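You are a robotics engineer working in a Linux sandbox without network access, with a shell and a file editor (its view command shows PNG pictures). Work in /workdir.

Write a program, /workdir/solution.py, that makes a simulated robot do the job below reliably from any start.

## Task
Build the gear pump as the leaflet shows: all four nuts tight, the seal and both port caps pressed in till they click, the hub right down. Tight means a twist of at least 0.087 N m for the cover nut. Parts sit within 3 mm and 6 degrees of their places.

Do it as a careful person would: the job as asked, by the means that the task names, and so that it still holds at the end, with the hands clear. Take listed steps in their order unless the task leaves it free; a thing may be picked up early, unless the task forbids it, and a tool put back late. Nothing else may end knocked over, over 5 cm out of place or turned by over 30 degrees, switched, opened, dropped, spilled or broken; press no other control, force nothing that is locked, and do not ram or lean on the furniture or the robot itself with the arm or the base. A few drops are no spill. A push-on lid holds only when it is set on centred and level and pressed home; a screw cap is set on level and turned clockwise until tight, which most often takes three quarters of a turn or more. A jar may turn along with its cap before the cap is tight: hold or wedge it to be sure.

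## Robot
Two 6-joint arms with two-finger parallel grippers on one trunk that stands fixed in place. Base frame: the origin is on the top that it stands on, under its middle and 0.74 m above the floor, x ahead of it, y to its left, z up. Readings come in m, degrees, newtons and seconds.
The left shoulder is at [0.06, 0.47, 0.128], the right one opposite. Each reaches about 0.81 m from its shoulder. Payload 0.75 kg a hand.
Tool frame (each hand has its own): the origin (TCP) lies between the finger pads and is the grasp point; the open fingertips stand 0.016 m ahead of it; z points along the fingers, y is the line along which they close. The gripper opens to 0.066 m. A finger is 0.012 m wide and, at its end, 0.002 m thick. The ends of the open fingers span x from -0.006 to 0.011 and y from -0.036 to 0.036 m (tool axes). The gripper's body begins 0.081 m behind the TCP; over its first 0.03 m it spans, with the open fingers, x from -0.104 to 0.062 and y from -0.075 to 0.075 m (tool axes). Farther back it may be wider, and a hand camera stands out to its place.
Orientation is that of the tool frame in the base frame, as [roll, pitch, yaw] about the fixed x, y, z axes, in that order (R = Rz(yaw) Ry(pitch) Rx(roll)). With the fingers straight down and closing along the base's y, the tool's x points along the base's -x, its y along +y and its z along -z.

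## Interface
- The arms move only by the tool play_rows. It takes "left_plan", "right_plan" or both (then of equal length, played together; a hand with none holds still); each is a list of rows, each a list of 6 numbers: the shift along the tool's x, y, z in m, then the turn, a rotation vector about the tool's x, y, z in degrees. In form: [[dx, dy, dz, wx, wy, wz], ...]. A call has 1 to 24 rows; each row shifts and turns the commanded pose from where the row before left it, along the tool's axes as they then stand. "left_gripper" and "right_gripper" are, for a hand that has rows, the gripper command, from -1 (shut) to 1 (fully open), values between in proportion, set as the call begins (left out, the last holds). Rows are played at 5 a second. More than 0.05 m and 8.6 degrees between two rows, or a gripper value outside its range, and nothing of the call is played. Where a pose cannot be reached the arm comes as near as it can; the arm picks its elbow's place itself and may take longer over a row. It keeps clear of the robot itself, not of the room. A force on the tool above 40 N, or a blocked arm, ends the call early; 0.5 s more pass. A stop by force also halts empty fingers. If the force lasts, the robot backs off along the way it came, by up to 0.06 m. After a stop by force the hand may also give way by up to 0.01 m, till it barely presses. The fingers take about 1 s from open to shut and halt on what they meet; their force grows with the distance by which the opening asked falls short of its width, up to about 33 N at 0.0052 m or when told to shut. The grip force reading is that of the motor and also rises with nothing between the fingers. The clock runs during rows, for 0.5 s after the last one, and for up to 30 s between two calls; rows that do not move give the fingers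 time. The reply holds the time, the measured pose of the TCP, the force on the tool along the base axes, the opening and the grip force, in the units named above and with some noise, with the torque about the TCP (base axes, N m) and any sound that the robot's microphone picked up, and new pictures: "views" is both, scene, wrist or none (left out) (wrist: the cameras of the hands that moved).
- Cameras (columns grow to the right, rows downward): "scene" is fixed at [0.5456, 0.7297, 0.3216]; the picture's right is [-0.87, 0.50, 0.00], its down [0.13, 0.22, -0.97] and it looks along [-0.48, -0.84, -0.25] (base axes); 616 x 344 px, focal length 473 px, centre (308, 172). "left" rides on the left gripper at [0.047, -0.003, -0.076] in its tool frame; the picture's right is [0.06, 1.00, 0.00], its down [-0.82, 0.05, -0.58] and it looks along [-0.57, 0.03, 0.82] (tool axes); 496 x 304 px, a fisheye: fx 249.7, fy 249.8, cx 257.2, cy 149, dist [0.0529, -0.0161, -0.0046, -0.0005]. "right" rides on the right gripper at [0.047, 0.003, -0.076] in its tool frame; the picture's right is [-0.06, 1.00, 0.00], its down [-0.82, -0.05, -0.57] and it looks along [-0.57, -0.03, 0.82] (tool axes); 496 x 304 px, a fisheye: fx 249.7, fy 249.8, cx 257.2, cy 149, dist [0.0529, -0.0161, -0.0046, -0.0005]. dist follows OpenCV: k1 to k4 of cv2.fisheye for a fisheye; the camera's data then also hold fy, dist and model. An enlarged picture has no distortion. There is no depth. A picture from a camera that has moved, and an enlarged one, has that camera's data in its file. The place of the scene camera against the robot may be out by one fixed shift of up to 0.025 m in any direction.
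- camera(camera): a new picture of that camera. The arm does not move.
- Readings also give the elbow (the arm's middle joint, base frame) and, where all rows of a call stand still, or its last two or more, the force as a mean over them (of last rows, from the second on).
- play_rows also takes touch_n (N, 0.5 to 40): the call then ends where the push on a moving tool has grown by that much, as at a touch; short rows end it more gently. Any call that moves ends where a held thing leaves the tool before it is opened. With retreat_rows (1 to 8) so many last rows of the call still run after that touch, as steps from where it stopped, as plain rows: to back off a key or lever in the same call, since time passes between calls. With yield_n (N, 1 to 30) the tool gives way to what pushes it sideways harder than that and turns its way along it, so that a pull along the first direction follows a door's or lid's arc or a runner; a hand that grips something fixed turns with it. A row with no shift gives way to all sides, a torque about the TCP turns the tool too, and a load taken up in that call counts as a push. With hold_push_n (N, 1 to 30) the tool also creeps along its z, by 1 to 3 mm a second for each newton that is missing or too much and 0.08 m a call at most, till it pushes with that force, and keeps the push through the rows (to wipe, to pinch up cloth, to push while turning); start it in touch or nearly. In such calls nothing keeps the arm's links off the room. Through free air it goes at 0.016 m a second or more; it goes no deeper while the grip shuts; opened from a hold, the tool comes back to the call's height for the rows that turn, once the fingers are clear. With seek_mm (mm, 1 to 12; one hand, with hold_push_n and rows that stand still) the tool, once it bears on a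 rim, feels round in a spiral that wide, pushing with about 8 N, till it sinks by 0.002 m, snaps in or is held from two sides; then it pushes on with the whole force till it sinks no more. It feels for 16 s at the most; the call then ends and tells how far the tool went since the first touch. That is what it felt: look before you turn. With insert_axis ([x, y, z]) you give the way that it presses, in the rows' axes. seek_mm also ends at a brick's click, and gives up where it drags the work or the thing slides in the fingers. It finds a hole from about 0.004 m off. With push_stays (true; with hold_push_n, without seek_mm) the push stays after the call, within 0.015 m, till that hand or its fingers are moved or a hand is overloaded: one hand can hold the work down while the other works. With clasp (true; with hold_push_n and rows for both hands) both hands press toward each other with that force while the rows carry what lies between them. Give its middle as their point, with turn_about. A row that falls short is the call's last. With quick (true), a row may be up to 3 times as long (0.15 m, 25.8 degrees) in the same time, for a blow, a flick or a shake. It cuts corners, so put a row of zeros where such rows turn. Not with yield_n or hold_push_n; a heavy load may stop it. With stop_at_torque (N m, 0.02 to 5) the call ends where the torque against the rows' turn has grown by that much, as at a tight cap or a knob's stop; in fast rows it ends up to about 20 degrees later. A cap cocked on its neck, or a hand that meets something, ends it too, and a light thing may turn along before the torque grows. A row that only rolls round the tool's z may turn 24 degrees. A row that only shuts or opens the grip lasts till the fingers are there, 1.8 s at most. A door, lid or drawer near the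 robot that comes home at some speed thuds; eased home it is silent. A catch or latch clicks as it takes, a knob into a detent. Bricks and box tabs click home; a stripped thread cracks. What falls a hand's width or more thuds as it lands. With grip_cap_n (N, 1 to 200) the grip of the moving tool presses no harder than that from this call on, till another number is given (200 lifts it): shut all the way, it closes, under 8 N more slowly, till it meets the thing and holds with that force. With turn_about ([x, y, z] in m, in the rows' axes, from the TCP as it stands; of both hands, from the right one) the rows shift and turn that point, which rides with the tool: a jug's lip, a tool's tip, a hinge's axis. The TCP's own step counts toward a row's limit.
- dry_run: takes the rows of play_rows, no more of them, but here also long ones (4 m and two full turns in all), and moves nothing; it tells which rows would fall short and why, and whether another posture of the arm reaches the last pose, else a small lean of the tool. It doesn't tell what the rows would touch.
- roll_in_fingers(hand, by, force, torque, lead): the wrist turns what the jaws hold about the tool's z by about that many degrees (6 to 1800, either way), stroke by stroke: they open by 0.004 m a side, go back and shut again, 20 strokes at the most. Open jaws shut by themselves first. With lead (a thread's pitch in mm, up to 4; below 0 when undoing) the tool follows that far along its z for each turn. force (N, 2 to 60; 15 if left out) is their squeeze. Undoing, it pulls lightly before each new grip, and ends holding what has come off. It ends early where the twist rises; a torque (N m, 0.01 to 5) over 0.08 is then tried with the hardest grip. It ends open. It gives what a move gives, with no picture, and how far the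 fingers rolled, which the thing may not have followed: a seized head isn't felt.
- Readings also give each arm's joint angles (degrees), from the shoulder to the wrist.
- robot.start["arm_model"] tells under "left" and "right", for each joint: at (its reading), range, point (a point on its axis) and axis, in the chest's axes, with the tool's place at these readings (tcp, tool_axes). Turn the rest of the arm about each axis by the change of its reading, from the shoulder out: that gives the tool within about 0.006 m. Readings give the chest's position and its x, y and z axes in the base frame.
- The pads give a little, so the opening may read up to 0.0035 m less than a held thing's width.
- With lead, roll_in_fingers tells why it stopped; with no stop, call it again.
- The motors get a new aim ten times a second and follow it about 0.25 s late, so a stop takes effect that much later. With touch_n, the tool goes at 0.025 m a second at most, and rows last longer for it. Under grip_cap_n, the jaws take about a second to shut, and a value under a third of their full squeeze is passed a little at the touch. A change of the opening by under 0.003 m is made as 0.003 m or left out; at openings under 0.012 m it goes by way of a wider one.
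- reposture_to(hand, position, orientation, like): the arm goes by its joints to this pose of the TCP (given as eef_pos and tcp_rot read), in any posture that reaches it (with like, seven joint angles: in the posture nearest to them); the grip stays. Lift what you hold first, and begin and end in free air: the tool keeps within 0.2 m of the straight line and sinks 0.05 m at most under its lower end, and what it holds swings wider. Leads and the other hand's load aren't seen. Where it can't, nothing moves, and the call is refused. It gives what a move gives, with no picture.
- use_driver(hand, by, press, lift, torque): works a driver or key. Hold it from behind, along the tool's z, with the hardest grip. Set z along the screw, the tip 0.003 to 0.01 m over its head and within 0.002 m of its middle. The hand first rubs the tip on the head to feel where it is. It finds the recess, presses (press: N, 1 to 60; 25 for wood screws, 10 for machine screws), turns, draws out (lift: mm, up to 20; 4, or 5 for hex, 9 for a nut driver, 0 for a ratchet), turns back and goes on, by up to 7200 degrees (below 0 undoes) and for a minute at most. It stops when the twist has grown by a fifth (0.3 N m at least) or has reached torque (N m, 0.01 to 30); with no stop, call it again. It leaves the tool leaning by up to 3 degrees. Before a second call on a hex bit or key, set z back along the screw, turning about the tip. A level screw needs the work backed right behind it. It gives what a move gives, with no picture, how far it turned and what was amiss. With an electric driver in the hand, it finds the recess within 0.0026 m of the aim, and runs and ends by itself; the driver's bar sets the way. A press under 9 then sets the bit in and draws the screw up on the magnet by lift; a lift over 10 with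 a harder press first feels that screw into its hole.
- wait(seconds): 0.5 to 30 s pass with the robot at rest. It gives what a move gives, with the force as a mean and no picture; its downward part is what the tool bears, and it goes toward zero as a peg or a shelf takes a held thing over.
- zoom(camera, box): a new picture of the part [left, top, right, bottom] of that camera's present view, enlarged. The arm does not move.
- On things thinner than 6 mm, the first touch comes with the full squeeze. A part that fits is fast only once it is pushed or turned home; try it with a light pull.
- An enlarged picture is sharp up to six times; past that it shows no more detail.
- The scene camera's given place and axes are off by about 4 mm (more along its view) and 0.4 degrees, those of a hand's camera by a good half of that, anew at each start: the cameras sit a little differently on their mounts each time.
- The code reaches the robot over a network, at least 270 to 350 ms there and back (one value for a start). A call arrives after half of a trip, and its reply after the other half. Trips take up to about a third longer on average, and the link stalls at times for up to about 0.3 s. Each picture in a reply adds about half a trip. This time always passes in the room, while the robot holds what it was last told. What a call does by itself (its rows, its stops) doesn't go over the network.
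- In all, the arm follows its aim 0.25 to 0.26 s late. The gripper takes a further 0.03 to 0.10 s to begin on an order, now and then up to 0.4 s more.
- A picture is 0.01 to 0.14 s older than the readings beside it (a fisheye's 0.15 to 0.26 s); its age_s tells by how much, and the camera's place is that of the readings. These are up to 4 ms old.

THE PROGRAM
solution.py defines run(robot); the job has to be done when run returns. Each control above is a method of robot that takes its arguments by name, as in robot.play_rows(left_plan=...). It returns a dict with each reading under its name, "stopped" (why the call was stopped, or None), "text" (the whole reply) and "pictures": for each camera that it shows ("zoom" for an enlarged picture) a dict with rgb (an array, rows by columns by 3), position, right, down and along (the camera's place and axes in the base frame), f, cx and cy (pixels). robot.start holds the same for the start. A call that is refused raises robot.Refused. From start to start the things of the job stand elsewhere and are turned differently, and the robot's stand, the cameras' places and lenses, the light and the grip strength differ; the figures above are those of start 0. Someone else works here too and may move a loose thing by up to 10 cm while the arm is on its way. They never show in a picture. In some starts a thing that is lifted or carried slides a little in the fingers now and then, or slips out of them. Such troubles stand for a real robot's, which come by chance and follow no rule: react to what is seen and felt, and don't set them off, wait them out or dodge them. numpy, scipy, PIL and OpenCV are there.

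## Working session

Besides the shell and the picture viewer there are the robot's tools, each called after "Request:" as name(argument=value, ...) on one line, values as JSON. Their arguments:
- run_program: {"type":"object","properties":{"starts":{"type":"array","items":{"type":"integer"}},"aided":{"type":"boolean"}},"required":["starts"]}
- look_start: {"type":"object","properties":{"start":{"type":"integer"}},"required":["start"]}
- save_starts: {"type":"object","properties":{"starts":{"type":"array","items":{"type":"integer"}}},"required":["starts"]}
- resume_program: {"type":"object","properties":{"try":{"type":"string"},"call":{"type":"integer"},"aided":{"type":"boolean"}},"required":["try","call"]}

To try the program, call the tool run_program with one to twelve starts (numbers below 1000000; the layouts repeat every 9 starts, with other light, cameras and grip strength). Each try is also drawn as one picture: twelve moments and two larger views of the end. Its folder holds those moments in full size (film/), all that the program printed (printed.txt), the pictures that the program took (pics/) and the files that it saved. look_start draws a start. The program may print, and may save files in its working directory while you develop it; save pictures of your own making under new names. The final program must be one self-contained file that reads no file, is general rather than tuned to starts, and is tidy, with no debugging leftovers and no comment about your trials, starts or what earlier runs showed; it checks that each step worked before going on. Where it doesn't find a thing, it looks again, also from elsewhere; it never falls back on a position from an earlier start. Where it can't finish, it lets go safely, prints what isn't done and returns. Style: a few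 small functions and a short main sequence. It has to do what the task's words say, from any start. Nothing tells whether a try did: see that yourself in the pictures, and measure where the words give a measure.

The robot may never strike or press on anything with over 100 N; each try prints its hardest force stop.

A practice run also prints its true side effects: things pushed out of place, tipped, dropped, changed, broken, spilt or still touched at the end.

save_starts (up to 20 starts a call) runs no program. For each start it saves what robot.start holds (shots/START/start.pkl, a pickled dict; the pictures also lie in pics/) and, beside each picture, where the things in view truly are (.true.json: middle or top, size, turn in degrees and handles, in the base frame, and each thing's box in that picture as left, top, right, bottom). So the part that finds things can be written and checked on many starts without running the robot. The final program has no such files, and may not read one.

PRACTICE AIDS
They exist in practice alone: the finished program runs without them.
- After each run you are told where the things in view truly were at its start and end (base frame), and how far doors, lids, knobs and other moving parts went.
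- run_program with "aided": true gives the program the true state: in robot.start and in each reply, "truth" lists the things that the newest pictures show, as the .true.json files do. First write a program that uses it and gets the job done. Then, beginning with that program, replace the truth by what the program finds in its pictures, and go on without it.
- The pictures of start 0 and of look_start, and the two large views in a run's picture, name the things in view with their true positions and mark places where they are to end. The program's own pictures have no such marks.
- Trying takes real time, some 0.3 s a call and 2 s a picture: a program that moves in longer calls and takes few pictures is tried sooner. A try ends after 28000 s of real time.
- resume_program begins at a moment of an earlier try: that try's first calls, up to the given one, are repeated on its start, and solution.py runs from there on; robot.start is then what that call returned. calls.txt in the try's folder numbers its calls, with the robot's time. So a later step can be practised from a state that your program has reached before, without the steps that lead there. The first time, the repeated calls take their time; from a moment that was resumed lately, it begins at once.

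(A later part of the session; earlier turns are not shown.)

```bash
cd /workdir; cat src/30_view* src/40_arm*
```

```text
# ---------------------------------------------------------------- seeing

def sample(image, pixels):
    pixels = pixels.astype(np.float32)
    return cv2.remap(image, pixels[..., 0], pixels[..., 1], cv2.INTER_LINEAR)


def gradients(rgb, blur):
    """The colour gradient's tensor, the level of its noise, and the edges' directions as doubled angles."""
    smooth = cv2.GaussianBlur(16 * np.sqrt(rgb.astype(np.float32)), (0, 0), blur)
    gx, gy = cv2.Sobel(smooth, -1, 1, 0) / 8, cv2.Sobel(smooth, -1, 0, 1) / 8
    xx, xy, yy = (gx * gx).sum(2), (2 * gx * gy).sum(2), (gy * gy).sum(2)
    noise = 1.5 + 4 * float(np.median(xx + yy))
    return np.dstack([xx, xy, yy]), noise, np.dstack([xx - yy, xy]) / (xx + yy + noise)[..., None]


class View:
    """An enlarged picture from a hand's camera, with the camera's pose and what stands in its way."""

    def __init__(self, picture, q, hand, screens):
        self.rgb, self.q, self.hand, self.screens = picture["rgb"], q, hand, list(screens)
        self.tool = self.camera = np.eye(4)
        self.focal, self.centre = picture["f"], np.array([picture["cx"], picture["cy"]]) - 0.5
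        self.tensor, self.noise, self.field = gradients(self.rgb, np.clip(self.focal / 900, 0.8, 1.6))

    def project(self, place, points):
        seen = apply(inv(self.camera) @ place, points)
        return self.focal * seen[..., :2] / seen[..., 2:].clip(min=1) + self.centre

    def scale(self, place):
        """Pixels per mm at that place."""
        return self.focal / max((inv(self.camera) @ place)[2, 3], 30)

    def shows(self, place, points):
        pixels = self.project(place, points)
        keep = ((pixels > 3) & (pixels < np.array(self.rgb.shape[1::-1]) - 4)).all(1)
        for screen, at in [(self.hand, self.tool), *self.screens]:
            keep[keep] = ~screen.hides(apply(inv(at), self.camera[:3, 3]), apply(inv(at) @ place, points[keep]))
        return keep

    def visible(self, shape, place):
        rows = shape.samples(apply(inv(place), self.camera[:3, 3]))
        return rows[self.shows(place, rows[:, :3])]

    def normals(self, place, rows):
        pixels = self.project(place, rows[:, :3])
        along = self.project(place, rows[:, :3] + 0.1 * rows[:, 3:]) - pixels
        return pixels, along[:, ::-1] * (1, -1) / (norm(along, axis=1)[:, None] + 1e-9)

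    def support(self, shape, place):
        """How well the picture bears out the shape at that place: about 0 for not at all, up to 1."""
        rows = self.visible(shape, place)
        if len(rows) < 12:
            return 0.0
        pixels, normal = self.normals(place, rows)
        return float((sample(self.field, pixels[None])[0] * doubled(normal)).sum(1).mean())

    def offsets(self, pixels, normal, width):
        """How far along each normal the picture's edges lie, and how much that counts."""
        steps = np.arange(-2.5 * width - 1, 2.5 * width + 1.01, 0.5)
        tensor = sample(self.tensor, pixels[:, None] + steps[:, None] * normal[:, None])
        across = (tensor * np.c_[normal[:, 0] ** 2, normal.prod(1), normal[:, 1] ** 2][:, None]).sum(2)
        strength = ((2 * across - tensor[..., 0] - tensor[..., 2]).clip(min=0)
                    / (tensor[..., 0] + tensor[..., 2] + self.noise))[:, 1:-1]
        ridge = cv2.blur(np.sqrt(across.clip(min=0)), (3, 1))
        before, here, after = ridge[:, :-2], ridge[:, 1:-1], ridge[:, 2:]
        peak = (here > before) & (here >= after)
        where = steps[1:-1] + peak * 0.25 * (before - after) / (before - 2 * here + after - 1e-9)
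        weight = peak * strength * here ** 0.5 * np.exp(-0.5 * (where / width) ** 2)
        total = weight.sum(1) + 1e-9
        return (weight * where).sum(1) / total, total / (total + 0.7)

    def fit(self, shape, place, spread, slack=1.0, about=None):
        """Fits the shape to the edges within slack mm, and gives its place and the picture's information matrix.

        The spread says how far each of the six numbers may be off, in the shape's own frame or in that of about.
        """
        about = place if about is None else about
        inside = inv(about) @ place
        shift, prior = np.zeros(6), np.diag(1 / np.square(spread, dtype=float))
        information = np.zeros((6, 6))
        for width in np.r_[np.geomspace(max(slack * self.scale(place), 1.2), 1.0, 9), 1.0, 1.0, 1.0]:
            now = about @ pose(*shift)
            rows = self.visible(shape, now @ inside)
            if len(rows) < 12:
                break
            pixels, normal = self.normals(now @ inside, rows)
            offset, weight = self.offsets(pixels, normal, width)
            slopes = np.stack([((self.project(now @ pose(*step) @ inside, rows[:, :3]) - pixels) * normal).sum(1) / 0.01
                               for step in 0.01 * np.eye(6)], 1)
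            weighted = slopes.T * weight / (width ** 2 + 3)
            information = weighted @ slopes
            shift += np.linalg.solve(information + prior, weighted @ offset - prior @ shift)
        return about @ pose(*shift) @ inside, information

    def search(self, shape, guesses, spread, reach, about=None, count=4):
        """Slides each guess by up to reach mm, fits the likeliest, and gives the best one's support and place.

        The guesses slide in the level plane, or in the x-y plane of about.
        """
        step = max(reach / 12, 0.4)
        blurred = cv2.GaussianBlur(self.field, (0, 0), max(0.6 * step * self.scale(guesses[0]), 0.5))
        ticks = np.arange(-reach, reach + 0.01, step)
        shifts = np.array([(x, y, 0) for x in ticks for y in ticks]) @ (np.eye(3) if about is None else about[:3, :3].T)
        leads = []
        for guess in guesses:
            rows = self.visible(shape, guess)
            if len(rows) >= 12:
                rows = rows[np.unique(np.linspace(0, len(rows) - 1, 160).astype(int))]
                pixels = self.project(np.eye(4), shifts[:, None] + apply(guess, rows[:, :3]))
                score = (sample(blurred, pixels) * doubled(self.normals(guess, rows)[1])).sum(2).mean(1)
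                leads.append((score.max(), pose(*shifts[score.argmax()]) @ guess))
        places = [self.fit(shape, place, spread, 2 * step, about)[0] for _, place in sorted(leads, key=first)[-count:]]
        return max([(self.support(shape, place), place) for place in places], key=first, default=(0.0, guesses[0]))


def doubled(normal):
    return np.c_[normal[:, 0] ** 2 - normal[:, 1] ** 2, 2 * normal[:, 0] * normal[:, 1]]


def sweep(views, shape, height, centre, reach, count=3):
    """The likeliest places of a shape that rests level at that height, within reach of the centre."""
    cell = shape.cell
    ticks = np.arange(-reach - shape.radius, reach + shape.radius, cell)
    grid = np.dstack([*np.meshgrid(ticks + centre[0], ticks + centre[1]), np.full((len(ticks),) * 2, height + shape.face)])
    total, weights = 0, 1e-9
    for view in views:
        shown = view.shows(np.eye(4), grid.reshape(-1, 3)).reshape(grid.shape[:2])
        nearness = 316 / norm(grid - view.camera[:3, 3], axis=2)
        weight = cv2.erode(shown.astype(np.float32), np.ones((5, 5))) * nearness ** 4
        smooth = cv2.GaussianBlur(view.rgb, (0, 0), max(0.4 * cell * view.scale(pose(*centre[:2], height)), 0.3))
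        total = total + shape.features(sample(smooth, view.project(np.eye(4), grid))) * weight[..., None]
        weights = weights + weight
    layers = [cv2.GaussianBlur(layer, (0, 0), 0.8) for layer in np.float32(total.transpose(2, 0, 1) / weights)]
    half = int(shape.radius / cell) + 2
    best, turns = np.full(grid.shape[:2], -1.0), np.zeros(grid.shape[:2])
    for turn in np.arange(0, max(shape.period, 1), 4):
        points, values = shape.template(turn)
        kernel = np.zeros((2 * half + 1, 2 * half + 1, len(layers)), np.float32)
        np.add.at(kernel, tuple(np.rint(points.T[1::-1] / cell).astype(int) + half), values)
        score = sum(cv2.filter2D(layer, -1, kernel[..., k], borderType=cv2.BORDER_CONSTANT)
                    for k, layer in enumerate(layers))
        turns[score > best] = turn
        best = np.maximum(best, score)
    found = []
    for _ in range(count):
        spot = np.unravel_index(best.argmax(), best.shape)
        found.append((best[spot], pose(*grid[spot][:2], height, wz=turns[spot])))
        best[norm(grid - grid[spot], axis=2) < 0.6 * shape.radius] = -1
    return found


# ---------------------------------------------------------------- moving

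SAFE_Z = 120.0
STIFFNESS = np.array([0.75, 5.3, 4.3, 0.2, 1.2, 0.2])
LAG = np.array([[-0.3, -1.7, -0.9, 0.1, 0.0, -0.3], [0.3, -0.35, -0.3, 0.1, 0.0, 0.35]])
RUN_UP = np.array([0.6, 0.8, 1.0, 0.0, -1.8, 1.5])
JOINTS = [0, 1, 3, 4, 5, 6]


def downward(x, y, z, azimuth, lean=0):
    """The tool pointing down with its fingertips at that point, its x axis at that azimuth, and leaning that way."""
    return pose(x, y, z, wz=azimuth) @ pose(wy=lean) @ pose(z=TIP, wx=180)


def rows_between(tools):
    return [(unpose(inv(a) @ b) / [1000, 1000, 1000, 1, 1, 1]).tolist() for a, b in zip(tools, tools[1:])]


class Arm:
    """One arm. Its readings are corrected by a calibration, and its commands allow for the joints' lag."""

    def __init__(self, robot, side):
        self.robot, self.side = robot, side
        self.sign = 1 if side == "left" else -1
        self.facing = 90 * self.sign
        start = robot.start
        model, chest = start["arm_model"][side], frame(start["chest axes"], start["chest position"])
        self.q = self.goal = self.aim = self.rest = np.array(model["at"])[JOINTS]
        self.limits = np.array(model["range"])[JOINTS]
        self.pivots = apply(chest, np.array(model["point"])[JOINTS] * 1000)
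        self.axes = np.array(model["axis"])[JOINTS] @ chest[:3, :3].T
        self.axes /= norm(self.axes, axis=1)[:, None]
        self.rest_tool = chest @ frame(model["tool_axes"], model["tcp"])
        self.lens = {key: value for key, value in start["pictures"][side].items() if key != "rgb"}
        camera = frame([self.lens[axis] for axis in ("right", "down", "along")], self.lens["position"])
        self.given_mount = self.mount = inv(self.rest_tool) @ camera
        self.offset, self.lift = np.zeros(6), 0.0
        self.way, self.trim = np.full(6, 0.5), np.zeros(6)
        self.sightings, self.places = [], {}
        self.command, self.clicked, self.turned = 1.0, False, 0
        self.part = self.held = self.last_seen = None
        self.bumps = []
        self.read(start)

    def forward(self, q):
        """The tool's pose at these joint angles, and its change with each of them."""
        chain, axes, pivots = np.eye(4), [], []
        for axis, pivot, angle in zip(self.axes, self.pivots, q - self.rest):
            axes.append(chain[:3, :3] @ axis)
            pivots.append(apply(chain, pivot))
            chain = chain @ pose(*pivot, *axis * angle) @ pose(*-pivot)
        tool = chain @ self.rest_tool
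        return tool, np.vstack([np.radians(np.cross(axes, tool[:3, 3] - pivots)).T, np.transpose(axes)])

    def inverse(self, tool, q):
        q = np.array(q, float)
        for _ in range(40):
            now, slopes = self.forward(q)
            step = np.linalg.lstsq(slopes, np.r_[tool[:3, 3] - now[:3, 3], unpose(tool @ inv(now))[3:]], rcond=1e-4)[0]
            q += step / max(1, abs(step).max() / 25)
            if abs(step).max() < 1e-3:
                break
        q[5] = wrap(q[5])
        return q

    def joints_for(self, tool):
        return self.inverse(pose(z=-self.lift) @ tool, self.q + self.offset) - self.offset

    def true_pose(self, q):
        return pose(z=self.lift) @ self.forward(q + self.offset)[0]

    @property
    def tool(self):
        return self.true_pose(self.q)

    def lag(self, q):
        """How far the command has to lead each joint, going the way it last went."""
        reach = norm((self.forward(q)[0][:3, 3] - self.pivots[1])[:2])
        return (LAG[0] + self.way * (LAG[1] - LAG[0])) * [1, reach / 490, 1, 1, 1, 1] + self.trim

    def read(self, reply):
        self.reply = reply
        turn = Rotation.from_euler("xyz", reply[f"{self.side}_tcp_rot"], degrees=True).as_matrix()
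        angles = np.array(reply[f"{self.side}_joint angles"])[JOINTS]
        self.q = self.inverse(frame(turn.T, reply[f"{self.side}_eef_pos"]), angles)
        self.opening = 1000 * reply[f"{self.side}_gripper_width"]

    def resync(self):
        """Makes the robot's own command a known one again, where the tool now is."""
        self.goal, self.way = self.q, np.full(6, 0.5)
        self.aim = self.q + self.lag(self.q)
        tool = self.forward(self.aim)[0]
        try:
            self.read(self.robot.reposture_to(
                hand=self.side, position=(tool[:3, 3] / 1000).tolist(), like=np.insert(self.aim, 2, 0).tolist(),
                orientation=Rotation.from_matrix(tool[:3, :3]).as_euler("xyz", degrees=True).tolist()))
        except self.robot.Refused:
            self.aim = self.q

    def send(self, rows, opening=None, **options):
        if opening is not None:
            self.command = float(np.clip(2 * opening / OPEN - 1, -1, 1))
        self.read(self.robot.play_rows(**{f"{self.side}_plan": rows, f"{self.side}_gripper": self.command}, **options))
        heard = self.reply.get("heard", "")
        self.clicked = "snap" in heard or self.clicked and "pop" not in heard
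        reason = self.reply["stopped"] or "out of reach" in self.reply["text"] and "out of reach"
        if reason or self.lost():
            self.resync()
            if self.lost():
                reason, self.last_seen, self.part = f"the {self.part.name} slipped out", self.tool @ self.held, None
            raise Trouble(f"the {self.side} arm had to stop: {reason}")

    def lost(self):
        return self.part is not None and self.opening < self.part.width - 4.5

    def play(self, aims, opening=None):
        """Plays one row to each of these commanded joint angles, and more to the first if a push has to ease off."""
        aims = [*np.linspace(self.aim, aims[0], 2 + int(abs(aims[0] - self.aim).sum() / 4))[1:-1], *aims]
        for start in range(0, len(aims), 24):
            self.send(rows_between([self.forward(q)[0] for q in [self.aim, *aims[start:start + 24]]]), opening)
            self.aim = aims[start:start + 24][-1]

    def grip(self, opening, force=200):
        self.send([[0] * 6], opening, grip_cap_n=force)

    def roll(self, by):
        """Turns the last joint alone, clockwise as seen from behind the hand."""
        count = int(np.ceil(abs(by) / 23))
        self.send([[0, 0, 0, 0, 0, by / count]] * count + [[0] * 6])
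        change = np.r_[np.zeros(5), by * np.sign(self.axes[5] @ self.rest_tool[:3, 2])]
        self.aim, self.goal = self.aim + change, self.goal + change

    def course(self, end, pace):
        """The commands that take the tool on a straight line to these joint angles, easing in and out."""
        start, self.goal = self.goal, end
        self.way = np.where(abs(end - start) > 0.15, end > start, self.way)
        a, b = self.forward(start)[0], self.forward(end)[0]
        turn = max(norm(unpose(inv(a) @ b)[3:]), abs(end[5] - start[5]) + abs(end[0] - start[0]))
        count = int(np.ceil(1.35 * max(norm(b[:3, 3] - a[:3, 3]) / pace, turn / 8))) + 1
        time = np.arange(1, count + 1) / count
        aims = []
        for share in time - 0.3 * np.sin(2 * np.pi * time) / (2 * np.pi):
            q = start + share * (end - start)
            tool = self.forward(q)[0]
            tool[:3, 3] = a[:3, 3] + share * (b[:3, 3] - a[:3, 3])
            q = self.inverse(tool, q)
            aims.append(q + self.lag(q))
        return aims

    def move(self, *tools, pace=30.0, push=0.0, opening=None):
        """Goes through these poses at pace mm a row, and at the last presses down with push newtons."""
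        aims = [aim for tool in tools for aim in self.course(self.joints_for(tool), pace)]
        give = np.degrees(self.forward(self.goal)[1][2]) / 1000 / STIFFNESS
        aims += [aims[-1] - force * give for force in np.linspace(0, push, 1 + int(push / 3))]
        self.play(aims, opening)

    def miss(self, tool):
        """How far the fingertips, or the foot of what they hold, are from their place at this pose."""
        return apply(self.tool - tool, self.held[:3, 3] if self.part else (0, 0, TIP))

    def reading(self, name):
        """The upward part of a force or a torque."""
        return self.reply[f"{self.side}_{name}"][2]

    def placing(self, seat, height=0.0):
        """The tool's pose that puts the held part that high above the seat."""
        return seat @ pose(z=height) @ inv(self.held)

    def height_over(self, seat):
        return (inv(seat) @ self.tool @ self.held)[2, 3]

    def arrive(self, tool, tolerance=0.7):
        """Comes down to the pose with every joint moving the same way each time, till it is met closely."""
        goal, trim = self.joints_for(tool), self.trim
        for attempt in range(6):
            aims = self.course(goal - RUN_UP, 15) + self.course(goal, 2.5)
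            self.play(aims + aims[-1:])
            if norm(self.miss(tool) * (1, 1, 0.5)) < tolerance * (1 + attempt / 5):
                return
            self.trim = self.trim + 0.6 * (goal - self.q).clip(-0.8, 0.8)
        if norm(self.miss(tool)) > 3:
            self.trim = trim

    def route(self, tool):
        """The poses that lead up, across in front of the trunk and down to that one."""
        height = SAFE_Z + (max(self.held[2, 3], TIP) if self.part else TIP)
        here, there = [pose(z=max(height - end[2, 3], 0)) @ end for end in (self.tool, tool)]
        stops = [here] if here[2, 3] > self.tool[2, 3] + 1 else []
        back, front = sorted((here, there), key=lambda end: end[0, 3])
        if back[0, 3] < 100 and front[0, 3] - back[0, 3] > 40:
            stops.append(pose(x=0.8 * (front[0, 3] - back[0, 3])) @ back)
        if there[2, 3] > tool[2, 3] + 1:
            stops.append(there)
        return [*stops, tool]

    def travel(self, tool, opening=None):
        self.move(*self.route(tool), opening=opening)

    def reaches(self, tools, room):
        """Whether the arm gets through these poses, with that much room round the last, without meeting the robot."""
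        tools = [*tools, *(pose(x, y) @ tools[-1] for x, y in four(room, room))]
        aims = np.array([self.joints_for(tool) for tool in tools])
        if (aims < self.limits[:, 0] + 4).any() or (aims > self.limits[:, 1] - 4).any() or (aims[:, 4] < 12).any():
            return False
        halves = [q for a, b in zip([self.aim, *aims], aims) for q in ((a + b) / 2, b)]
        rows = rows_between([self.forward(q)[0] for q in [self.aim, *halves]])
        return "short" not in self.robot.dry_run(**{f"{self.side}_plan": rows})["text"]

    def bench(self, x, y):
        """The bench's height there, going by the nearest fixed thing."""
        shape = min(self.places, key=lambda shape: norm(self.places[shape][:2, 3] - (x, y)))
        return self.places[shape][2, 3] - (FIXTURE_Z if shape is FIXTURE else 0)

    def look(self, place, radius, screens=()):
        """An enlarged picture of what lies within radius mm of that place."""
        seen = inv(self.tool @ self.mount) @ place[:, 3]
        half = min(radius / seen[2], 0.7)
        corners = np.array([seen[:2] / seen[2] + np.multiply(side, half) for side in four(1, 1)])
        lens = self.lens
        matrix = np.array([[lens["f"], 0, lens["cx"]], [0, lens["fy"], lens["cy"]], [0, 0, 1]])
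        pixels = cv2.fisheye.distortPoints(corners[None], matrix, np.array(lens["dist"], float))[0]
        low, high = np.sort(pixels, 0)[1].clip(0, (470, 280)), np.sort(pixels, 0)[2].clip(24, (496, 304))
        picture = self.robot.zoom(camera=self.side, box=[int(v) for v in (*low, *high)])["pictures"]["zoom"]
        return self.update(View(picture, self.q, fingers(self.opening)[1], screens))

    def update(self, view):
        """Places a view's camera by the present calibration."""
        view.tool = self.true_pose(view.q)
        view.camera = view.tool @ self.mount
        return view

    def note(self, view, shape, place, information):
        """Keeps a sighting of a fixed thing (of the fingers, if the shape is None) and calibrates anew."""
        variance = inv(information + 1e-4 * np.eye(6)) + np.diag(np.square([0.15, 0.15, 0.2, 0.12, 0.12, 0.08]))
        self.sightings.append((view.q, shape, inv(view.camera) @ place, np.linalg.cholesky(inv(variance)).T))
        if shape:
            self.places.setdefault(shape, level(place))
        self.calibrate()

    def calibrate(self):
        """Finds the joints' offsets, the camera's mount and the fixed things' places that explain all sightings."""
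        things = list(self.places)
        heights = [FIXTURE_Z if shape is FIXTURE else 0 for shape in things]

        def misfit(x):
            self.offset, self.mount, self.lift = x[:6], self.given_mount @ pose(*x[6:12]), x[12]
            spots = x[13:].reshape(-1, 4)
            self.places = {shape: pose(*spot[:3], wz=spot[3]) for shape, spot in zip(things, spots)}
            rows = [x[:13] / np.repeat([3, 2.5, 0.3, 4], [6, 3, 3, 1]), (spots[:, 2] - heights) / 2.5]
            for q, shape, seen, weight in self.sightings:
                expected = inv(self.true_pose(q)) @ self.places[shape] if shape else np.eye(4)
                rows.append(weight @ unpose(inv(self.mount @ seen) @ expected))
            return np.concatenate(rows)

        guess = [self.offset, unpose(inv(self.given_mount) @ self.mount), [self.lift]]
        x = np.concatenate(guess + [[*place[:3, 3], yaw(place)] for place in self.places.values()])
        for _ in range(2):
            rest = misfit(x)
            slopes = np.stack([misfit(x + step) - rest for step in 0.01 * np.eye(len(x))], 1) / 0.01
            step = np.zeros(len(x))
            for robust in (0, 0.25, 0.25, 0.25):
                weighted = slopes.T / np.sqrt(1 + robust * (rest + slopes @ step) ** 2)
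                step = -np.linalg.solve(weighted @ slopes, weighted @ rest)
            x = x + step
        self.misfit = misfit(x)
```

```bash
cd /workdir; cat src/50_survey* src/60_pick*
```

```text
# ---------------------------------------------------------------- finding the fixed things

LOOSE = [6, 6, 6, 4, 4, 4]
BENCH = [(140, 280), (140, 120), (140, -20), (20, 200), (20, 70), (280, 230), (280, 70), (20, 280), (230, -80)]
TRAYS = {"left": [NUT_TRAY], "right": [GEAR_TRAY, CAP_TRAY]}


def look_down(arm, x, y, radius=230):
    """A picture of the bench round that spot, from high up."""
    arm.travel(downward(np.clip(x, 140, 300), arm.sign * np.clip(arm.sign * y + 50, 30, 330), 220, arm.facing), OPEN)
    return arm.look(pose(x, y), radius)


def find_fingers(arm, views):
    for view in views:
        shape, bare = fingers(arm.opening)[0], view.hand
        arm.update(view).hand = shape
        place, information = view.fit(shape, view.tool, [4, 4, 4, 0.2, 0.2, 0.2], 4)
        if view.support(shape, place) > 0.75:
            arm.note(view, None, place, information)
        view.hand = bare
    return any(shape is None for _, shape, _, _ in arm.sightings)


def find_fixture(arm, views):
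    """Finds the fixture with the arm still uncalibrated, and calibrates on it from close by."""
    fits = []
    for view in views:
        for _, guess in sweep([arm.update(view)], FIXTURE, FIXTURE_Z, view.tool[:2, 3], 200, 2):
            guesses = variants(guess, range(-6, 7, 2), (-8, 0, 8))
            fits.append((*view.search(FIXTURE, guesses, [9, 9, 12, 5, 5, 5], 15), view))
    support, place, view = max(fits, key=first)
    if support < 0.5:
        return False
    arm.note(view, FIXTURE, *view.fit(FIXTURE, place @ pose(wz=wrap(yaw(place), 180) - yaw(place)), LOOSE))
    arm.travel(downward(*arm.places[FIXTURE][:2, 3], SAFE_Z, arm.facing - 40) @ pose(x=25))
    for turn, height in (-40, 82), (40, 78), (0, 78), (0, 40):
        arm.arrive(arm.places[FIXTURE] @ downward(0, 0, height, arm.facing + turn) @ pose(x=20), 3)
        view = arm.look(arm.places[FIXTURE], 90)
        support, place = view.search(FIXTURE, variants(arm.places[FIXTURE], range(-4, 5, 2), (-4, 0, 4)), LOOSE, 10)
        if support < 0.5:
            return False
        arm.note(view, FIXTURE, *view.fit(FIXTURE, place, LOOSE))
    return True


def find_tray(arm, shape, views):
    """Looks from close by where the tray seems to be, and keeps its place if it is there with its contents."""
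    for _, guess in sweep([arm.update(view) for view in views], shape, 0, (130, 170 * arm.sign), 230, 3):
        x, y = guess[:2, 3]
        tool = downward(x, y + arm.sign * (shape.radius - 35), SAFE_Z + 0.3 * shape.radius, arm.facing)
        arm.travel(pose(z=8) @ tool)
        arm.arrive(tool, 3)
        view = arm.look(guess, shape.radius + 25)
        support, place = view.search(shape, variants(guess, np.arange(-4.5, 5, 1.5), (-4, 0, 4)), LOOSE, 10, count=8)
        contents, place = max(((np.mean([view.support(thing, way @ slot) for thing, slot in SLOTS[shape]]), way)
                               for way in variants(place, (0, 180))), key=first)
        if support > 0.5 and contents > 0.2:
            arm.note(view, shape, *view.fit(shape, place, LOOSE))
            return True
    return False


def survey(arm):
    """Calibrates the arm, and finds the fixture and the trays that it serves."""
    arm.resync()
    views, wanted = [], TRAYS[arm.side]
    for spots in BENCH[:3], BENCH[3:]:
        views += [look_down(arm, x, arm.sign * y) for x, y in spots]
        if find_fingers(arm, views[-len(spots):]) and find_fixture(arm, views):
            wanted = [shape for shape in wanted if not find_tray(arm, shape, views)]
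            if not wanted:
                return
    raise Trouble(f"the {arm.side} camera found no fixture or no tray")
# ---------------------------------------------------------------- finding and taking the parts

ROUND, BACKWARD = range(0, 360, 15), (-28,)


@dataclass(eq=False)
class Part:
    """A kind of part, with its width between the fingers and the height of their tips above its foot."""
    name: str
    shape: Shape
    width: float
    tips: float
    sure: float             # the support at which a picture is taken to show it
    grips: tuple = ROUND    # the directions that the tool's x may take in the part's frame
    leans: tuple = (0, -14, 14, -26, 26)
    rests: tuple = (0,)     # the heights above the bench at which it may be found
    pad: float = 3.0        # where along the tool's x it is held
    play: float = 0.0       # by how much it is turned when it does not go in
    squeeze: float = 200.0
    hue: int = None         # its strongest colour channel, if it is reddish or blue
    end: float = 0.0        # how far from its middle it is held
    fallen: object = None   # the same thing lying on its side
    upright: tuple = ()     # to stand that up: where it is held, the tool's lean at the end, and its middle's height

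    @property
    def large(self):
        return self.width > 50


def grasp(part, place, grip, height=0.0):
    """The tool's pose for that turn and lean, or that high above it."""
    return place @ downward(*polar(-part.end, grip[0]), part.tips + height, *grip) @ pose(x=-part.pad)


def look_at(arm, shape, place, margin=12, screens=()):
    return arm.look(place @ pose(z=shape.top / 2), max(shape.radius, shape.top / 2) + margin, screens)


def at_height(view, shape, place, height):
    """The place at that height where the shape's top would show in the same spot of the picture."""
    sight = apply(place, (0, 0, shape.top)) - view.camera[:3, 3]
    return pose(*sight * (height - place[2, 3]) / sight[2]) @ place


def on_fixture(arm, place):
    return norm((place - arm.places[FIXTURE])[:2, 3]) < 60


def coloured(view, part, place):
    """Whether what shows at that place has the part's colour, if it has one."""
    if part.hue is None:
        return True
    colour = np.median(sample(view.rgb, view.project(place, part.shape.edges[None, :, :3] * (0.8, 0.8, 1)))[0], 0)
    return colour[part.hue] > max(1.45 * colour[2 - part.hue], colour[1])


def recognise_slab(view, shape, guess, reach):
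    """Finds a layer of the pump, which may lie askew on something, and tells it from the other layers."""
    guesses = variants(guess, np.arange(-6, 7, 1.5), (-3, 0, 3))
    support, place = view.search(shape, guesses, [3, 3, 3, 0.2, 0.2, 8], reach)
    if support < 0.88:
        tilts = [pose(wy=tilt) for tilt in range(-24, 25, 8)] + [pose(wx=tilt) for tilt in (-15, -7, 7, 15)]
        guesses = [way @ tilt for way in variants(guess, (-3, 0, 3), (-6, 0, 6)) for tilt in tilts]
        askew = view.search(shape, guesses, [3, 3, 5, 6, 6, 4], reach, count=8)
        support, place = askew if askew[0] > support + 0.05 else (support, place)
    rivals = [view.support(rival, way) for rival in (PLATE, CASE, COVER) if rival is not shape
              for way in variants(place, (0, 180), [shape.top - rival.top])]
    return support * (support > max(rivals)), place


def recognise_small(view, shape, guess, reach, heights):
    """Finds an upright part at the height of the guess or at one of the others."""
    heights = [guess[2, 3]] + [height for height in heights if abs(height - guess[2, 3]) > 3]
    turns = range(0, 360, 5) if shape is HUB else (-9, -3, 3, 9) if shape.period else (0,)
    spread = [3, 3, 0.4, 0.2, 0.2, 8]
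    fits = [view.search(shape, variants(at_height(view, shape, guess, height), turns), spread, reach) for height in heights]
    support, place = max(fits, key=lambda fit: fit[0] + 0.03 * (fit is fits[0]))
    if shape is HUB:
        place = max(variants(place, (0, 120, 240)), key=lambda way: view.support(HUB_FLAT, way))
    rival = {DRIVE: IDLER, IDLER: DRIVE}.get(shape)
    return support * (rival is None or support > view.support(rival, place)), place


def recognise_steel(view, shape, guess, reach):
    """Finds a part that lies at the height of the guess. Its support is how much greyer it is than its surroundings."""
    _, place = sweep([view], shape, guess[2, 3], guess[:2, 3], reach, 1)[0]
    grey = shape.features(sample(view.rgb, view.project(place, shape.points[None])))[0, :, 0]
    shown = view.shows(place, shape.points)
    inside, outside = (grey[shown & side].sum() / max((shown & side).sum(), 0.7 * side.sum())
                       for side in (shape.inside, ~shape.inside))
    return inside - outside, max(variants(place, range(0, 360, shape.period)), key=lambda way: way[:3, 0] @ guess[:3, 0])


def recognise(arm, view, part, guess, reach):
    """The support for the part within reach of the guess, and its place."""
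    if isinstance(part.shape, Steel):
        return recognise_steel(view, part.shape, guess, reach)
    if part.large:
        support, place = recognise_slab(view, part.shape, guess, reach)
    else:
        heights = [] if on_fixture(arm, guess) else np.add(part.rests, arm.bench(*guess[:2, 3]))
        support, place = recognise_small(view, part.shape, guess, reach, heights)
    return support * coloured(view, part, place), place


def spot(arm, view, part, centre, radius):
    """The places where a picture from high up shows the part, the clearest first."""
    floor, leads, places = arm.bench(*centre), [], []
    for rest in part.rests:
        leads += sweep([view], part.shape, floor + rest, centre, radius, 3 if part.large else 5)
    for _, guess in sorted(leads, key=first, reverse=True)[:4 if part.large else 12]:
        support, place = recognise(arm, view, part, guess, 5)
        apart = all(norm((place - other)[:3, 3]) > 5 for _, other in places)
        if support > part.sure and apart and not on_fixture(arm, place):
            places.append((support, place))
    return [place for _, place in sorted(places, key=first, reverse=True)]


def lookouts(arm, part):
    """The middles and radii of the pictures in which to look for the part, the likeliest first."""
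    hints = [] if arm.last_seen is None else [arm.last_seen[:2, 3]]
    if part.shape is NUT:
        hints += [apply(arm.places[NUT_TRAY], (10, y, 0))[:2] for y in (-47, 47)]
    if part.width > 25:
        return [(centre, 230) for centre in hints + [(x, arm.sign * y) for x, y in BENCH]]
    tiles = [np.array([x, arm.sign * y]) for x in range(-10, 360, 120) for y in range(-80, 410, 120)]
    tiles.sort(key=lambda tile: min((norm(tile - hint) for hint in hints), default=0))
    return [(centre, 72 + part.shape.top / 3) for centre in hints + tiles]


def leads(job, arm, part):
    """Places where the part may be, each with the way it lies. It looks round only as far as it has to."""
    if arm.last_seen is None and job.slots.get(part.shape):
        tray_shape, slot = job.slots[part.shape].pop(0)
        arm.last_seen = arm.places[tray_shape] @ slot
        yield part, arm.last_seen
    for centre, radius in lookouts(arm, part):
        for _ in range(3):
            view, seen = look_down(arm, *centre, radius), False
            for kind in filter(None, (part, part.fallen)):
                for place in spot(arm, view, kind, centre, radius):
                    seen = True
                    yield kind, place
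            if not seen:
                break


def rod(place, top, radius):
    """An obstacle: the pose of its top, its half sizes, and the radius by which it reaches beyond them."""
    return place @ pose(z=top), (0, 0), radius


def box(place, top, shape):
    return place @ pose(z=top), shape.edges[:, :2].max(0) - 6, 6


def gap(points, obstacle):
    """How far those of the points that are no higher than the obstacle stay clear of it."""
    top, half, radius = obstacle
    points = apply(inv(top), points)
    return np.min(norm((abs(points[points[:, 2] < 1, :2]) - half).clip(min=0), axis=1) - radius, initial=9)


def obstacles(job, arm, view, place):
    """What stands near a part, leaving out what it lies on or in."""
    base = arm.places[FIXTURE]
    found = [box(at, -11 if shape is FIXTURE else shape.top, shape) for shape, at in arm.places.items()]
    found += [rod(base @ pose(x, y), STUD_TOP, 4) for x, y in STUDS]
    found += [box(at, shape.top, shape) for shape, at in job.screens(arm)[1:]]
    if GEAR_TRAY in arm.places:
        found += [rod(arm.places[GEAR_TRAY] @ slot, top, radius) for shape in (DOWEL, DRIVE, IDLER, SEAL)
                  for _, slot in job.slots[shape] for top, radius in ((shape.top, 6), (shape.face, shape.radius))]
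    if NUT_TRAY in arm.places:
        tray_place = arm.places[NUT_TRAY]
        found += [rod(tray_place @ pose(side * x, y), top, radius) for x, y in PEGS for side in (1, -1)
                  for radius, top in ((5.3 - 0.7 * side, 16), (2.7, 23))]
        found += [rod(other, shape.top, shape.radius) for shape, least in ((NUT, 0.7), (FALLEN_NUT, 0.55))
                  for score, other in sweep([view], shape, tray_place[2, 3] + 8, place[:2, 3], 22) if score > least]
    return arm.bumps + [obstacle for obstacle in found if gap([(*place[:2, 3], -20)], obstacle) > 0]


def clearance(tool, opening, others):
    """The least gap between the hand and these obstacles."""
    corners = np.array([finger(opening, side, up) for side in (1, -1) for up in (*range(0, 20, 2), *range(20, 80, 5))])
    body = [(x, y, -81) for x in np.linspace(-104, 62, 14) for y in np.linspace(-75, 75, 13)]
    points = apply(tool, np.vstack([*np.vstack(np.linspace(corners[:, :2], corners[:, 2:], 7)), body]))
    return min([9.0] + [gap(points, obstacle) for obstacle in others])


def choose_grip(arm, part, place, seat, opening, others):
    """The turn and lean of the tool that suit the part's place and its seat best, of those that the arm can take."""
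    options = []
    for grip in ((turn, lean) for turn in part.grips for lean in part.leans):
        swing = abs(wrap(yaw(place) + grip[0] - arm.facing))
        swing += abs(wrap(yaw(seat) + grip[0] - arm.facing, part.shape.period or 1))
        free = clearance(grasp(part, place, grip), opening, others)
        cost = swing + 2.5 * abs(grip[1]) + 80 * max(2.5 - free, 0)
        if free > -5:
            options += [(cost, grip, 7), (cost + 75, grip, 3)]
    return next((grip for _, grip, room in sorted(options)[:80]
                 if arm.reaches(arm.route(grasp(part, place, grip)), room)), None)


def squared(held, part):
    """The part's place in the fingers once they have centred it and lie flat on it."""
    upright = pose(wx=180) @ held
    lean = np.degrees(np.arctan2(upright[0, 2], upright[2, 2]))
    turn = yaw(pose(wy=-lean) @ upright)
    if part.grips is not ROUND:
        turn = min((-grip for grip in part.grips), key=lambda way: abs(wrap(way - turn)))
    return pose(wx=180) @ pose(upright[0, 3], 0, upright[2, 3], wy=lean) @ pose(wz=turn)


def approach(job, arm, part, guess, seat, opening):
    """Looks at the guess from above, then from close by. Gives the part's place and a grip for it."""
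    shape, over = part.shape, part.shape.top - part.tips + 3
    grip = choose_grip(arm, part, guess, seat, opening, [])
    if grip is None:
        return None
    arm.travel(grasp(part, guess, grip, over + 22), OPEN)
    view = look_at(arm, shape, guess, 24)
    support, place = recognise(arm, view, part, guess, 10)
    grip = support > part.sure and choose_grip(arm, part, place, seat, opening, obstacles(job, arm, view, place))
    if not grip:
        return None
    arm.move(grasp(part, place, grip, over + 14), opening=opening)
    arm.arrive(grasp(part, place, grip, over), 1.0)
    view = look_at(arm, shape, place)
    support, place = (recognise_steel(view, shape, place, 3) if isinstance(shape, Steel)
                      else view.search(shape, [place], [2, 2, 0.4, 0.2, 0.2, 3], 3))
    return (place, grip) if support > 0.8 * part.sure else None


def descend(arm, part, place, grip):
    """Brings the open fingers down round the part in short moves. Notes where they met something, if they did."""
    on_bench = part.tips < 0 and place[2, 3] < arm.bench(*place[:2, 3]) + 5
    for height in np.arange(0, part.shape.top - part.tips, 7.5)[::-1] + on_bench * (0.5 - part.tips):
        tool = grasp(part, place, grip, height)
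        arm.move(tool, pace=3)
        if 2 < arm.miss(tool)[2] < 6:
            arm.move(tool, push=3)
        if arm.miss(tool)[2] > 2.5 - min(part.tips, 0) / 2:
            arm.bumps += [rod(level(arm.tool @ pose(3.5, side * (arm.opening / 2 + 1), TIP)), 3, 4) for side in (1, -1)]
            return False
    return True


def pick(job, arm, part, guess, seat):
    """Takes the part if it is near the guess, in a grip that suits the seat."""
    opening = OPEN if part.large else part.width + (12 if part.grips is ROUND else 7)
    place, grip = approach(job, arm, part, guess, seat, opening) or (None, None)
    if grip is None:
        return False
    arm.last_seen = place
    if descend(arm, part, place, grip):
        arm.grip(0, part.squeeze)
        if -3.5 < arm.opening - part.width < 1.5:
            arm.part, arm.held, arm.clicked = part, squared(inv(arm.tool) @ place, part), False
            arm.move(pose(z=25) @ arm.true_pose(arm.goal), pace=4)
            return True
        arm.grip(opening)
    arm.move(pose(z=part.shape.top - part.tips + 5) @ grasp(part, place, grip), pace=5)
    return False


def rise(arm):
    arm.move(pose(z=max(SAFE_Z - 5 + TIP - arm.tool[2, 3], 10)) @ arm.true_pose(arm.goal), pace=8)


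def let_go(arm, room=8):
    width, arm.part = arm.part.width, None
    arm.grip(min(width + room, OPEN))


def put_down(arm, tool):
    """Lowers what the hand holds to that pose, where it rests on the bench, and leaves it there."""
    arm.travel(pose(z=25) @ tool)
    arm.move(tool, pace=2)
    let_go(arm, 20)
    rise(arm)


def stand_up(job, arm):
    """Turns a fallen part up on its end, on the free bench by the fixture. That takes a grip that leans far back."""
    x, y, _ = apply(arm.places[FIXTURE], (52, 97 * arm.sign, 0))
    part, free = arm.part, pose(x, y, arm.bench(x, y))
    end, lean, height = part.upright
    if part.leans != BACKWARD:
        lying = free @ pose(wz=-20 * arm.sign) @ pose(end)
        put_down(arm, arm.placing(lying @ pose(z=4, wy=-4)))
        if not pick(job, arm, replace(part, grips=(0,), leans=BACKWARD, end=end), lying, free):
            return free
    tool = downward(x, y, 0, 0, lean)
    put_down(arm, pose(*free[:3, 3] + (0, 0, height) - apply(tool @ arm.held, (0, 0, part.tips + 3))) @ tool)
    return free


def fetch(job, arm, part, seat):
    """Finds and takes the part, unless the hand has it. One that lies on its side is stood up first."""
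    for _ in range(5):
        if not arm.part and not any(pick(job, arm, kind, guess, seat) for kind, guess in leads(job, arm, part)):
            break
        if arm.part is part:
            return
        arm.last_seen = stand_up(job, arm)
        pick(job, arm, part, arm.last_seen, seat)
    raise Trouble(f"no {part.name} could be found and taken")
```

```bash
cd /workdir; cat src/70_fit* src/80_job*
```

```text
# ---------------------------------------------------------------- fitting the parts

HOPS = [(0, 0, 0), (1, 0, 0), (-1, 0, 0), (0, 0, 1), (0, 0, -1), (0, 1, 0), (0, -1, 0), (1, 1, -1), (-1, -1, 1),
        (1, -1, 1), (-1, 1, -1), (2, 0, 0), (-2, 0, 0), (0, 0, 2), (0, 0, -2)]


@dataclass(eq=False)
class Step:
    """Where a part's foot belongs in the fixture, and how far above that it first meets something and is let go."""
    side: str
    part: Part
    seat: tuple
    mouth: float
    stop: float
    home: object = None     # what is done before it is let go
    finish: object = None   # and after
    hover: float = 5.0      # how far above the mouth it has room to be lined up


def look_in_hand(arm, grasped):
    """Corrects the held part's place in the fingers by a picture: it may have slid or swung between them."""
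    shape, pads, fits = arm.part.shape, pose(arm.part.pad, 0, TIP - 4), []
    view = look_at(arm, shape, arm.tool @ grasped, 16)
    for swing in 0, -6, 6, -11, 11, -16, 16:
        for slide in 0, -2.5, 2.5, 5, 7.5:
            guess = view.tool @ pads @ pose(z=slide, wy=swing) @ inv(pads) @ grasped
            place = view.fit(shape, guess, [0.4, 0.3, 1.2, 0.3, 1.5, 2.5], 0.7, view.tool @ pads)[0]
            shift = norm((inv(view.tool) @ place @ inv(grasped) @ pads - pads)[:3, 3])
            fits.append((view.support(shape, place) - 0.02 * shift - 0.12 * (swing != 0), place))
    arm.held = inv(view.tool) @ max(fits, key=first)[1]


def lower(arm, seat, mouth, stop):
    """Takes the held part down its seat's axis, with a push where it binds. Tells whether it got to the stop."""
    height, pace = max(mouth - 5.5, stop), 1.5
    while True:
        tool = arm.placing(seat, height)
        arm.move(tool, pace=pace)
        entered = arm.height_over(seat) < mouth - 2.5
        if arm.miss(tool)[2] > 2 and (entered or arm.reading("force") < 5):
            arm.move(tool, push=max(13 - arm.miss(tool)[2], 3) if entered else 3)
            arm.move(tool, pace=pace)
        if arm.miss(tool)[2] > 2.5 or height == stop:
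            return arm.miss(tool)[2] <= 2.5
        height, pace = max(height - 12, stop), 2.2


def best_turn(arm, seat):
    """The seat turned, within the held part's symmetry, to where the arm is at ease and clear of the robot."""
    period, facing = arm.part.shape.period or 15, arm.facing + (15 if arm.part.shape is NUT else 0)
    ways = sorted(variants(seat, range(0, 360, period)), key=lambda way: abs(wrap(yaw(arm.placing(way)) - facing)))
    return next((way for way in ways[:1 + 100 // period] if arm.reaches(arm.route(arm.placing(way)), 8)), ways[0])


def insert(arm, step, seat):
    """Feels the held part onto its seat, beside the first aim if need be, and lets it go there."""
    part, grasped, seat = step.part, arm.held, best_turn(arm, seat)
    hover = step.mouth + step.hover
    arm.travel(arm.placing(seat, max(hover + 10, STUD_TOP + 5 - step.seat[2] - part.tips)))
    for along, across, turn in HOPS:
        look_in_hand(arm, grasped)
        aim = pose(*apply(pose(wz=yaw(arm.tool)), (along, across, 0))) @ seat @ pose(wz=turn * part.play)
        arm.arrive(arm.placing(aim, hover))
        if lower(arm, aim, step.mouth, step.stop):
            if step.home:
                step.home(arm, aim)
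            return let_go(arm)
        arm.move(arm.placing(aim, hover + 4), pace=4)
    raise Trouble(f"the {part.name} does not go in")


def settle(arm, seat):
    """Sets the part down with a light push."""
    arm.move(arm.placing(seat), push=6)
    arm.move(arm.placing(seat, arm.height_over(seat)))


def press(arm, part, seat):
    """Presses the part in with a fingertip on either side of its middle, harder each time, till it clicks."""
    tool = downward(*seat[:2, 3], seat[2, 3] + part.shape.top, arm.facing) @ pose(x=-3.5)
    arm.move(pose(z=28) @ tool, pace=4)
    arm.grip(17.3 if part.shape is SEAL else 8)
    arm.arrive(pose(z=21) @ tool)
    height = 6.5
    for force in 9, 14, 19, 24, 29, 33, 33:
        arm.move(pose(z=height) @ tool, pace=1.5, push=force)
        height = arm.miss(tool)[2] - 0.5
        if arm.clicked:
            break
    arm.move(pose(z=height + 5) @ tool, pace=2)
    if not arm.clicked:
        raise Trouble(f"the {part.name} does not click")


def start_thread(arm, seat):
    arm.move(arm.placing(seat, 6), pace=1, push=3)
    arm.roll(wrap(yaw(arm.tool) - 60))
    arm.turned = 0


def screw(arm, part, seat):
    """Runs the nut down with the fingers, half a turn at a time, till it is so tight that it forces them apart."""
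    arm.move(downward(*seat[:2, 3], seat[2, 3] + 5.5, 60), pace=2, opening=18)
    arm.way = np.full(6, 0.5)
    arm.play([arm.goal + arm.lag(arm.goal)])
    idle, twists, width = [0.07], [0], part.width
    for _ in range(20):
        arm.roll(-180)
        arm.grip(0)
        width, end = min(width, arm.opening), arm.turned + 180
        while arm.turned < end:
            by = 180 if arm.turned < 1980 else 30 if twists[-1] < 0.04 else 10 if max(twists[-3:]) < 0.11 else 5
            by = min(by, end - arm.turned)
            arm.turned += by
            arm.roll(by)
            twists.append(arm.reading("wrist_torque") - np.median(idle))
            if twists[-1] > 0.18 or max(twists[-3:]) > 0.08 and arm.opening > width + 0.6:
                arm.roll(-3)
                return arm.grip(18)
            if twists[-1] < 0.04:
                idle.append(arm.reading("wrist_torque"))
        arm.grip(18)
    raise Trouble("the nut does not come tight")


LYING = dict(sure=0.45, grips=(0, 180), leans=(-8, -20), rests=(0, 6.5, 17))
LYING_DOWEL = Part("dowel", FALLEN_DOWEL, 8, 2, pad=0, upright=(19, 62, 22.5), **LYING)
LYING_DRIVE = Part("drive gear", FALLEN_DRIVE, 12, 6, upright=(0, 68, 55.5), **LYING)
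LYING_IDLER = Part("idler gear", FALLEN_IDLER, 12, 11, end=19, upright=(19, 62, 21.5), **LYING)
LYING_NUT = Part("nut", FALLEN_NUT, 10.4, 2.5, 0.7, (0, 180), BACKWARD, (8, 0), upright=(0, 38, 6.7))

DOWELS = Part("dowel", DOWEL, 8, 32, 0.5, rests=(4, 0, 16), fallen=LYING_DOWEL)
PLATES = Part("wear plate", PLATE, 56, -3, 0.75, (90, 270), rests=(16, 0), play=0.8, hue=0)
GEAR_CASE = Part("gear case", CASE, 56, 4, 0.75, (90, 270), play=0.8)
DRIVE_GEAR = Part("drive gear", DRIVE, 12, 48, 0.5, rests=(4, 0, 16), fallen=LYING_DRIVE)
IDLER_GEAR = Part("idler gear", IDLER, 12, 36, 0.5, rests=(4, 0, 16), play=4, fallen=LYING_IDLER)
FRONT_COVER = Part("front cover", COVER, 56, 4, 0.75, (90, 270), play=0.8)
WASHERS = Part("washer", WASHER, 16.7, -2.5, 0.7, rests=(16, 8, 0))
NUTS = Part("nut", NUT, 10, 1.5, 0.8, range(30, 360, 60), (0,), (8, 16.5, 0), pad=0, fallen=LYING_NUT)
RED_PORT_CAP = Part("red cap", RED_CAP, 15.6, 8, 0.45, rests=(10, 14, 0), hue=0)
BLUE_PORT_CAP = Part("blue cap", BLUE_CAP, 17.6, 8, 0.45, rests=(10, 14, 0), hue=2)
SHAFT_SEAL = Part("seal", SEAL, 22, 8.5, 0.7, rests=(12, 18, 0), squeeze=5, hue=0)
COUPLING_HUB = Part("hub", HUB, 29.3, 4, 0.6, play=5)

STEPS = [
    *(Step("right", DOWELS, (x, 0, -14), 14, 1, settle) for x in (DOWEL_X, -DOWEL_X)),
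    Step("right", PLATES, (0, 0, 0), STUD_TOP, 4),
    Step("right", GEAR_CASE, (0, 0, 4), STUD_TOP - 4, 0, settle),
    Step("right", DRIVE_GEAR, (0, 0.3 - GEAR_Y, -9), 20, 1, settle, hover=13),
    Step("right", IDLER_GEAR, (0, GEAR_Y - 0.4, -9), 20, 4, hover=13),
    Step("right", PLATES, (0, 0, 24), SHAFT_TOP - 24, 4),
    Step("left", FRONT_COVER, (0, 0, 28), SHAFT_TOP - 28, 0, settle),
    *(Step("left", WASHERS, (x, y, 48), STUD_TOP - 48, 6) for x, y in STUDS),
    *(Step("left", NUTS, (x, y, 51), STUD_TOP - 51, 7, start_thread, screw) for x, y in STUDS),
    Step("right", RED_PORT_CAP, (-PORT_X, PORT_Y, 43), 5, 4.5, settle, press),
    Step("right", BLUE_PORT_CAP, (PORT_X, PORT_Y, 43), 5, 4.5, settle, press),
    Step("right", SHAFT_SEAL, (0, -GEAR_Y, 40), SHAFT_TOP - 40, 9.5, finish=press),
    Step("left", COUPLING_HUB, (0, -GEAR_Y, 57.3), SHAFT_TOP - 57.3, 1, settle),
]


# ---------------------------------------------------------------- the job

class Job:
    """The arms, what is still in the trays, and what has been fitted (in the fixture's frame)."""

    def __init__(self, robot):
        self.arms = {side: Arm(robot, side) for side in ("left", "right")}
        self.busy, self.fitted, self.slots = None, {}, {}
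        for tray_shape, slots in SLOTS.items():
            for shape, slot in slots:
                self.slots.setdefault(shape, []).append((tray_shape, slot))

    def use(self, side):
        """Parks the other arm and gives this one; with no side, parks both."""
        if self.busy and self.busy.side != side:
            self.busy.travel(downward(300, 430 * self.busy.sign, 200, self.busy.facing), OPEN)
        self.busy = self.arms.get(side)
        return self.busy

    def screens(self, arm):
        base = arm.places[FIXTURE]
        return [(FIXTURE, base)] + [(step.part.shape, base @ place) for step, place in self.fitted.items()]


def look_over(arm, shape, seat, side=0, screens=()):
    arm.travel(downward(*seat[:2, 3], SAFE_Z - 5, arm.facing + side) @ pose(x=10), OPEN)
    return look_at(arm, shape, seat, 20, screens)


def find_seat(job, arm, step):
    """The step's seat as this arm finds it. The idler is turned to mesh with the drive gear, the hub to meet its flat."""
    seat = arm.places[FIXTURE] @ pose(*step.seat)
    if step.part is IDLER_GEAR:
        return seat @ pose(wz=15 - next(yaw(place) for done, place in job.fitted.items() if done.part is DRIVE_GEAR))
    if step.part is COUPLING_HUB:
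        guesses = variants(seat, range(0, 360, 4))
        _, end = look_over(arm, SHAFT_END, seat).search(SHAFT_END, guesses, [0.5, 0.5, 0.5, 0.3, 0.3, 4], 1.6, count=8)
        return pose(*seat[:3, 3], wz=yaw(end))
    return seat


def inspect(job, arm, step, seat, least):
    """Looks at the seat, from a second side if need be. Gives the part's place if it is seen on the seat's axis."""
    shape = step.part.shape
    turns = range(-30, 30, 3) if shape is NUT else range(-15, 16, 3) if shape in (IDLER, DRIVE, HUB) else (0,)
    for side in 0, 45:
        view = look_over(arm, shape, seat, side, job.screens(arm))
        guesses = variants(seat, turns, np.arange(0, step.mouth + 1, 2))
        support, place = view.search(shape, guesses, [0.5, 0.5, 2, 0.3, 0.3, 4], 0.8)
        if support > least and (place - seat)[2, 3] > -2.5 and coloured(view, step.part, place):
            return place
    return None


def work(job, arm, step, seat, place):
    """Does what is left of the step, given the part's place if it is over the seat. Tells whether all went well."""
    try:
        if place is None:
            fetch(job, arm, step.part, seat)
        elif not step.finish and not pick(job, arm, step.part, place, seat):
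            raise Trouble(f"the {step.part.name} sticks above its seat")
        if arm.part:
            insert(arm, step, seat)
        if step.finish:
            step.finish(arm, step.part, seat)
        return True
    except Trouble as trouble:
        print(f"{trouble}; trying again")
        return False


def install(job, step):
    """Does one step till the part is seen to sit on its seat."""
    arm, place = job.use(step.side), None
    seat, arm.last_seen, arm.bumps = find_seat(job, arm, step), None, []
    for _ in range(5):
        done = work(job, arm, step, seat, place)
        if not arm.part and arm.opening < 14:
            arm.grip(18)
        rise(arm)
        place = None if arm.part else inspect(job, arm, step, seat, 0.35 if done else 0.55)
        if place is not None and (place - seat)[2, 3] < 5.5 and (done or not step.finish):
            job.fitted[step] = inv(arm.places[FIXTURE]) @ pose(*seat[:3, 3], wz=yaw(place))
            return
    raise Trouble(f"the {step.part.name} could not be fitted")


def withdraw(job):
    """Puts back what a hand still holds, and parks the arms."""
    arm = job.busy
    if arm.part:
        put_down(arm, arm.placing(arm.last_seen))
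    job.use(None)


def run(robot):
    job = Job(robot)
    try:
        for side in job.arms:
            survey(job.use(side))
        for step in STEPS:
            install(job, step)
    except (Trouble, robot.Refused) as trouble:
        print(f"Stopped: {trouble}. Not fitted:", ", ".join(step.part.name for step in STEPS if step not in job.fitted))
    try:
        withdraw(job)
    except (Trouble, robot.Refused) as trouble:
        print(f"The arm could not be parked: {trouble}")
```

```bash
cd /workdir; ls runs/034_start406 runs/034_start406/film; grep -n -i "snap\|click\|pop" runs/034_start406/printed.txt | head -20; for s in 400 401 402 403 404 405 406 407 408 409 410 411; do echo $s $(grep -c -i "snap" runs/034_start$s/printed.txt) $(grep -i -c "Stopped:" runs/034_start$s/printed.txt); done; tail -30 runs/034_start406/printed.txt | cut -c1-200
```

```text
runs/034_start406:
calls.txt
film
film.png
log.pkl
pics
printed.txt
solution.py
trace.txt

runs/034_start406/film:
00_0s.png
01_60s.png
02_125s.png
03_203s.png
04_315s.png
05_498s.png
06_690s.png
07_899s.png
08_1108s.png
09_1365s.png
10_1679s.png
11_2032s.png
400 0 0
401 0 0
402 0 0
403 0 0
404 0 0
405 0 0
406 0 0
407 0 0
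408 0 0
409 0 0
410 0 0
411 0 0
calls 919 clock 2031.9 real 2905
```

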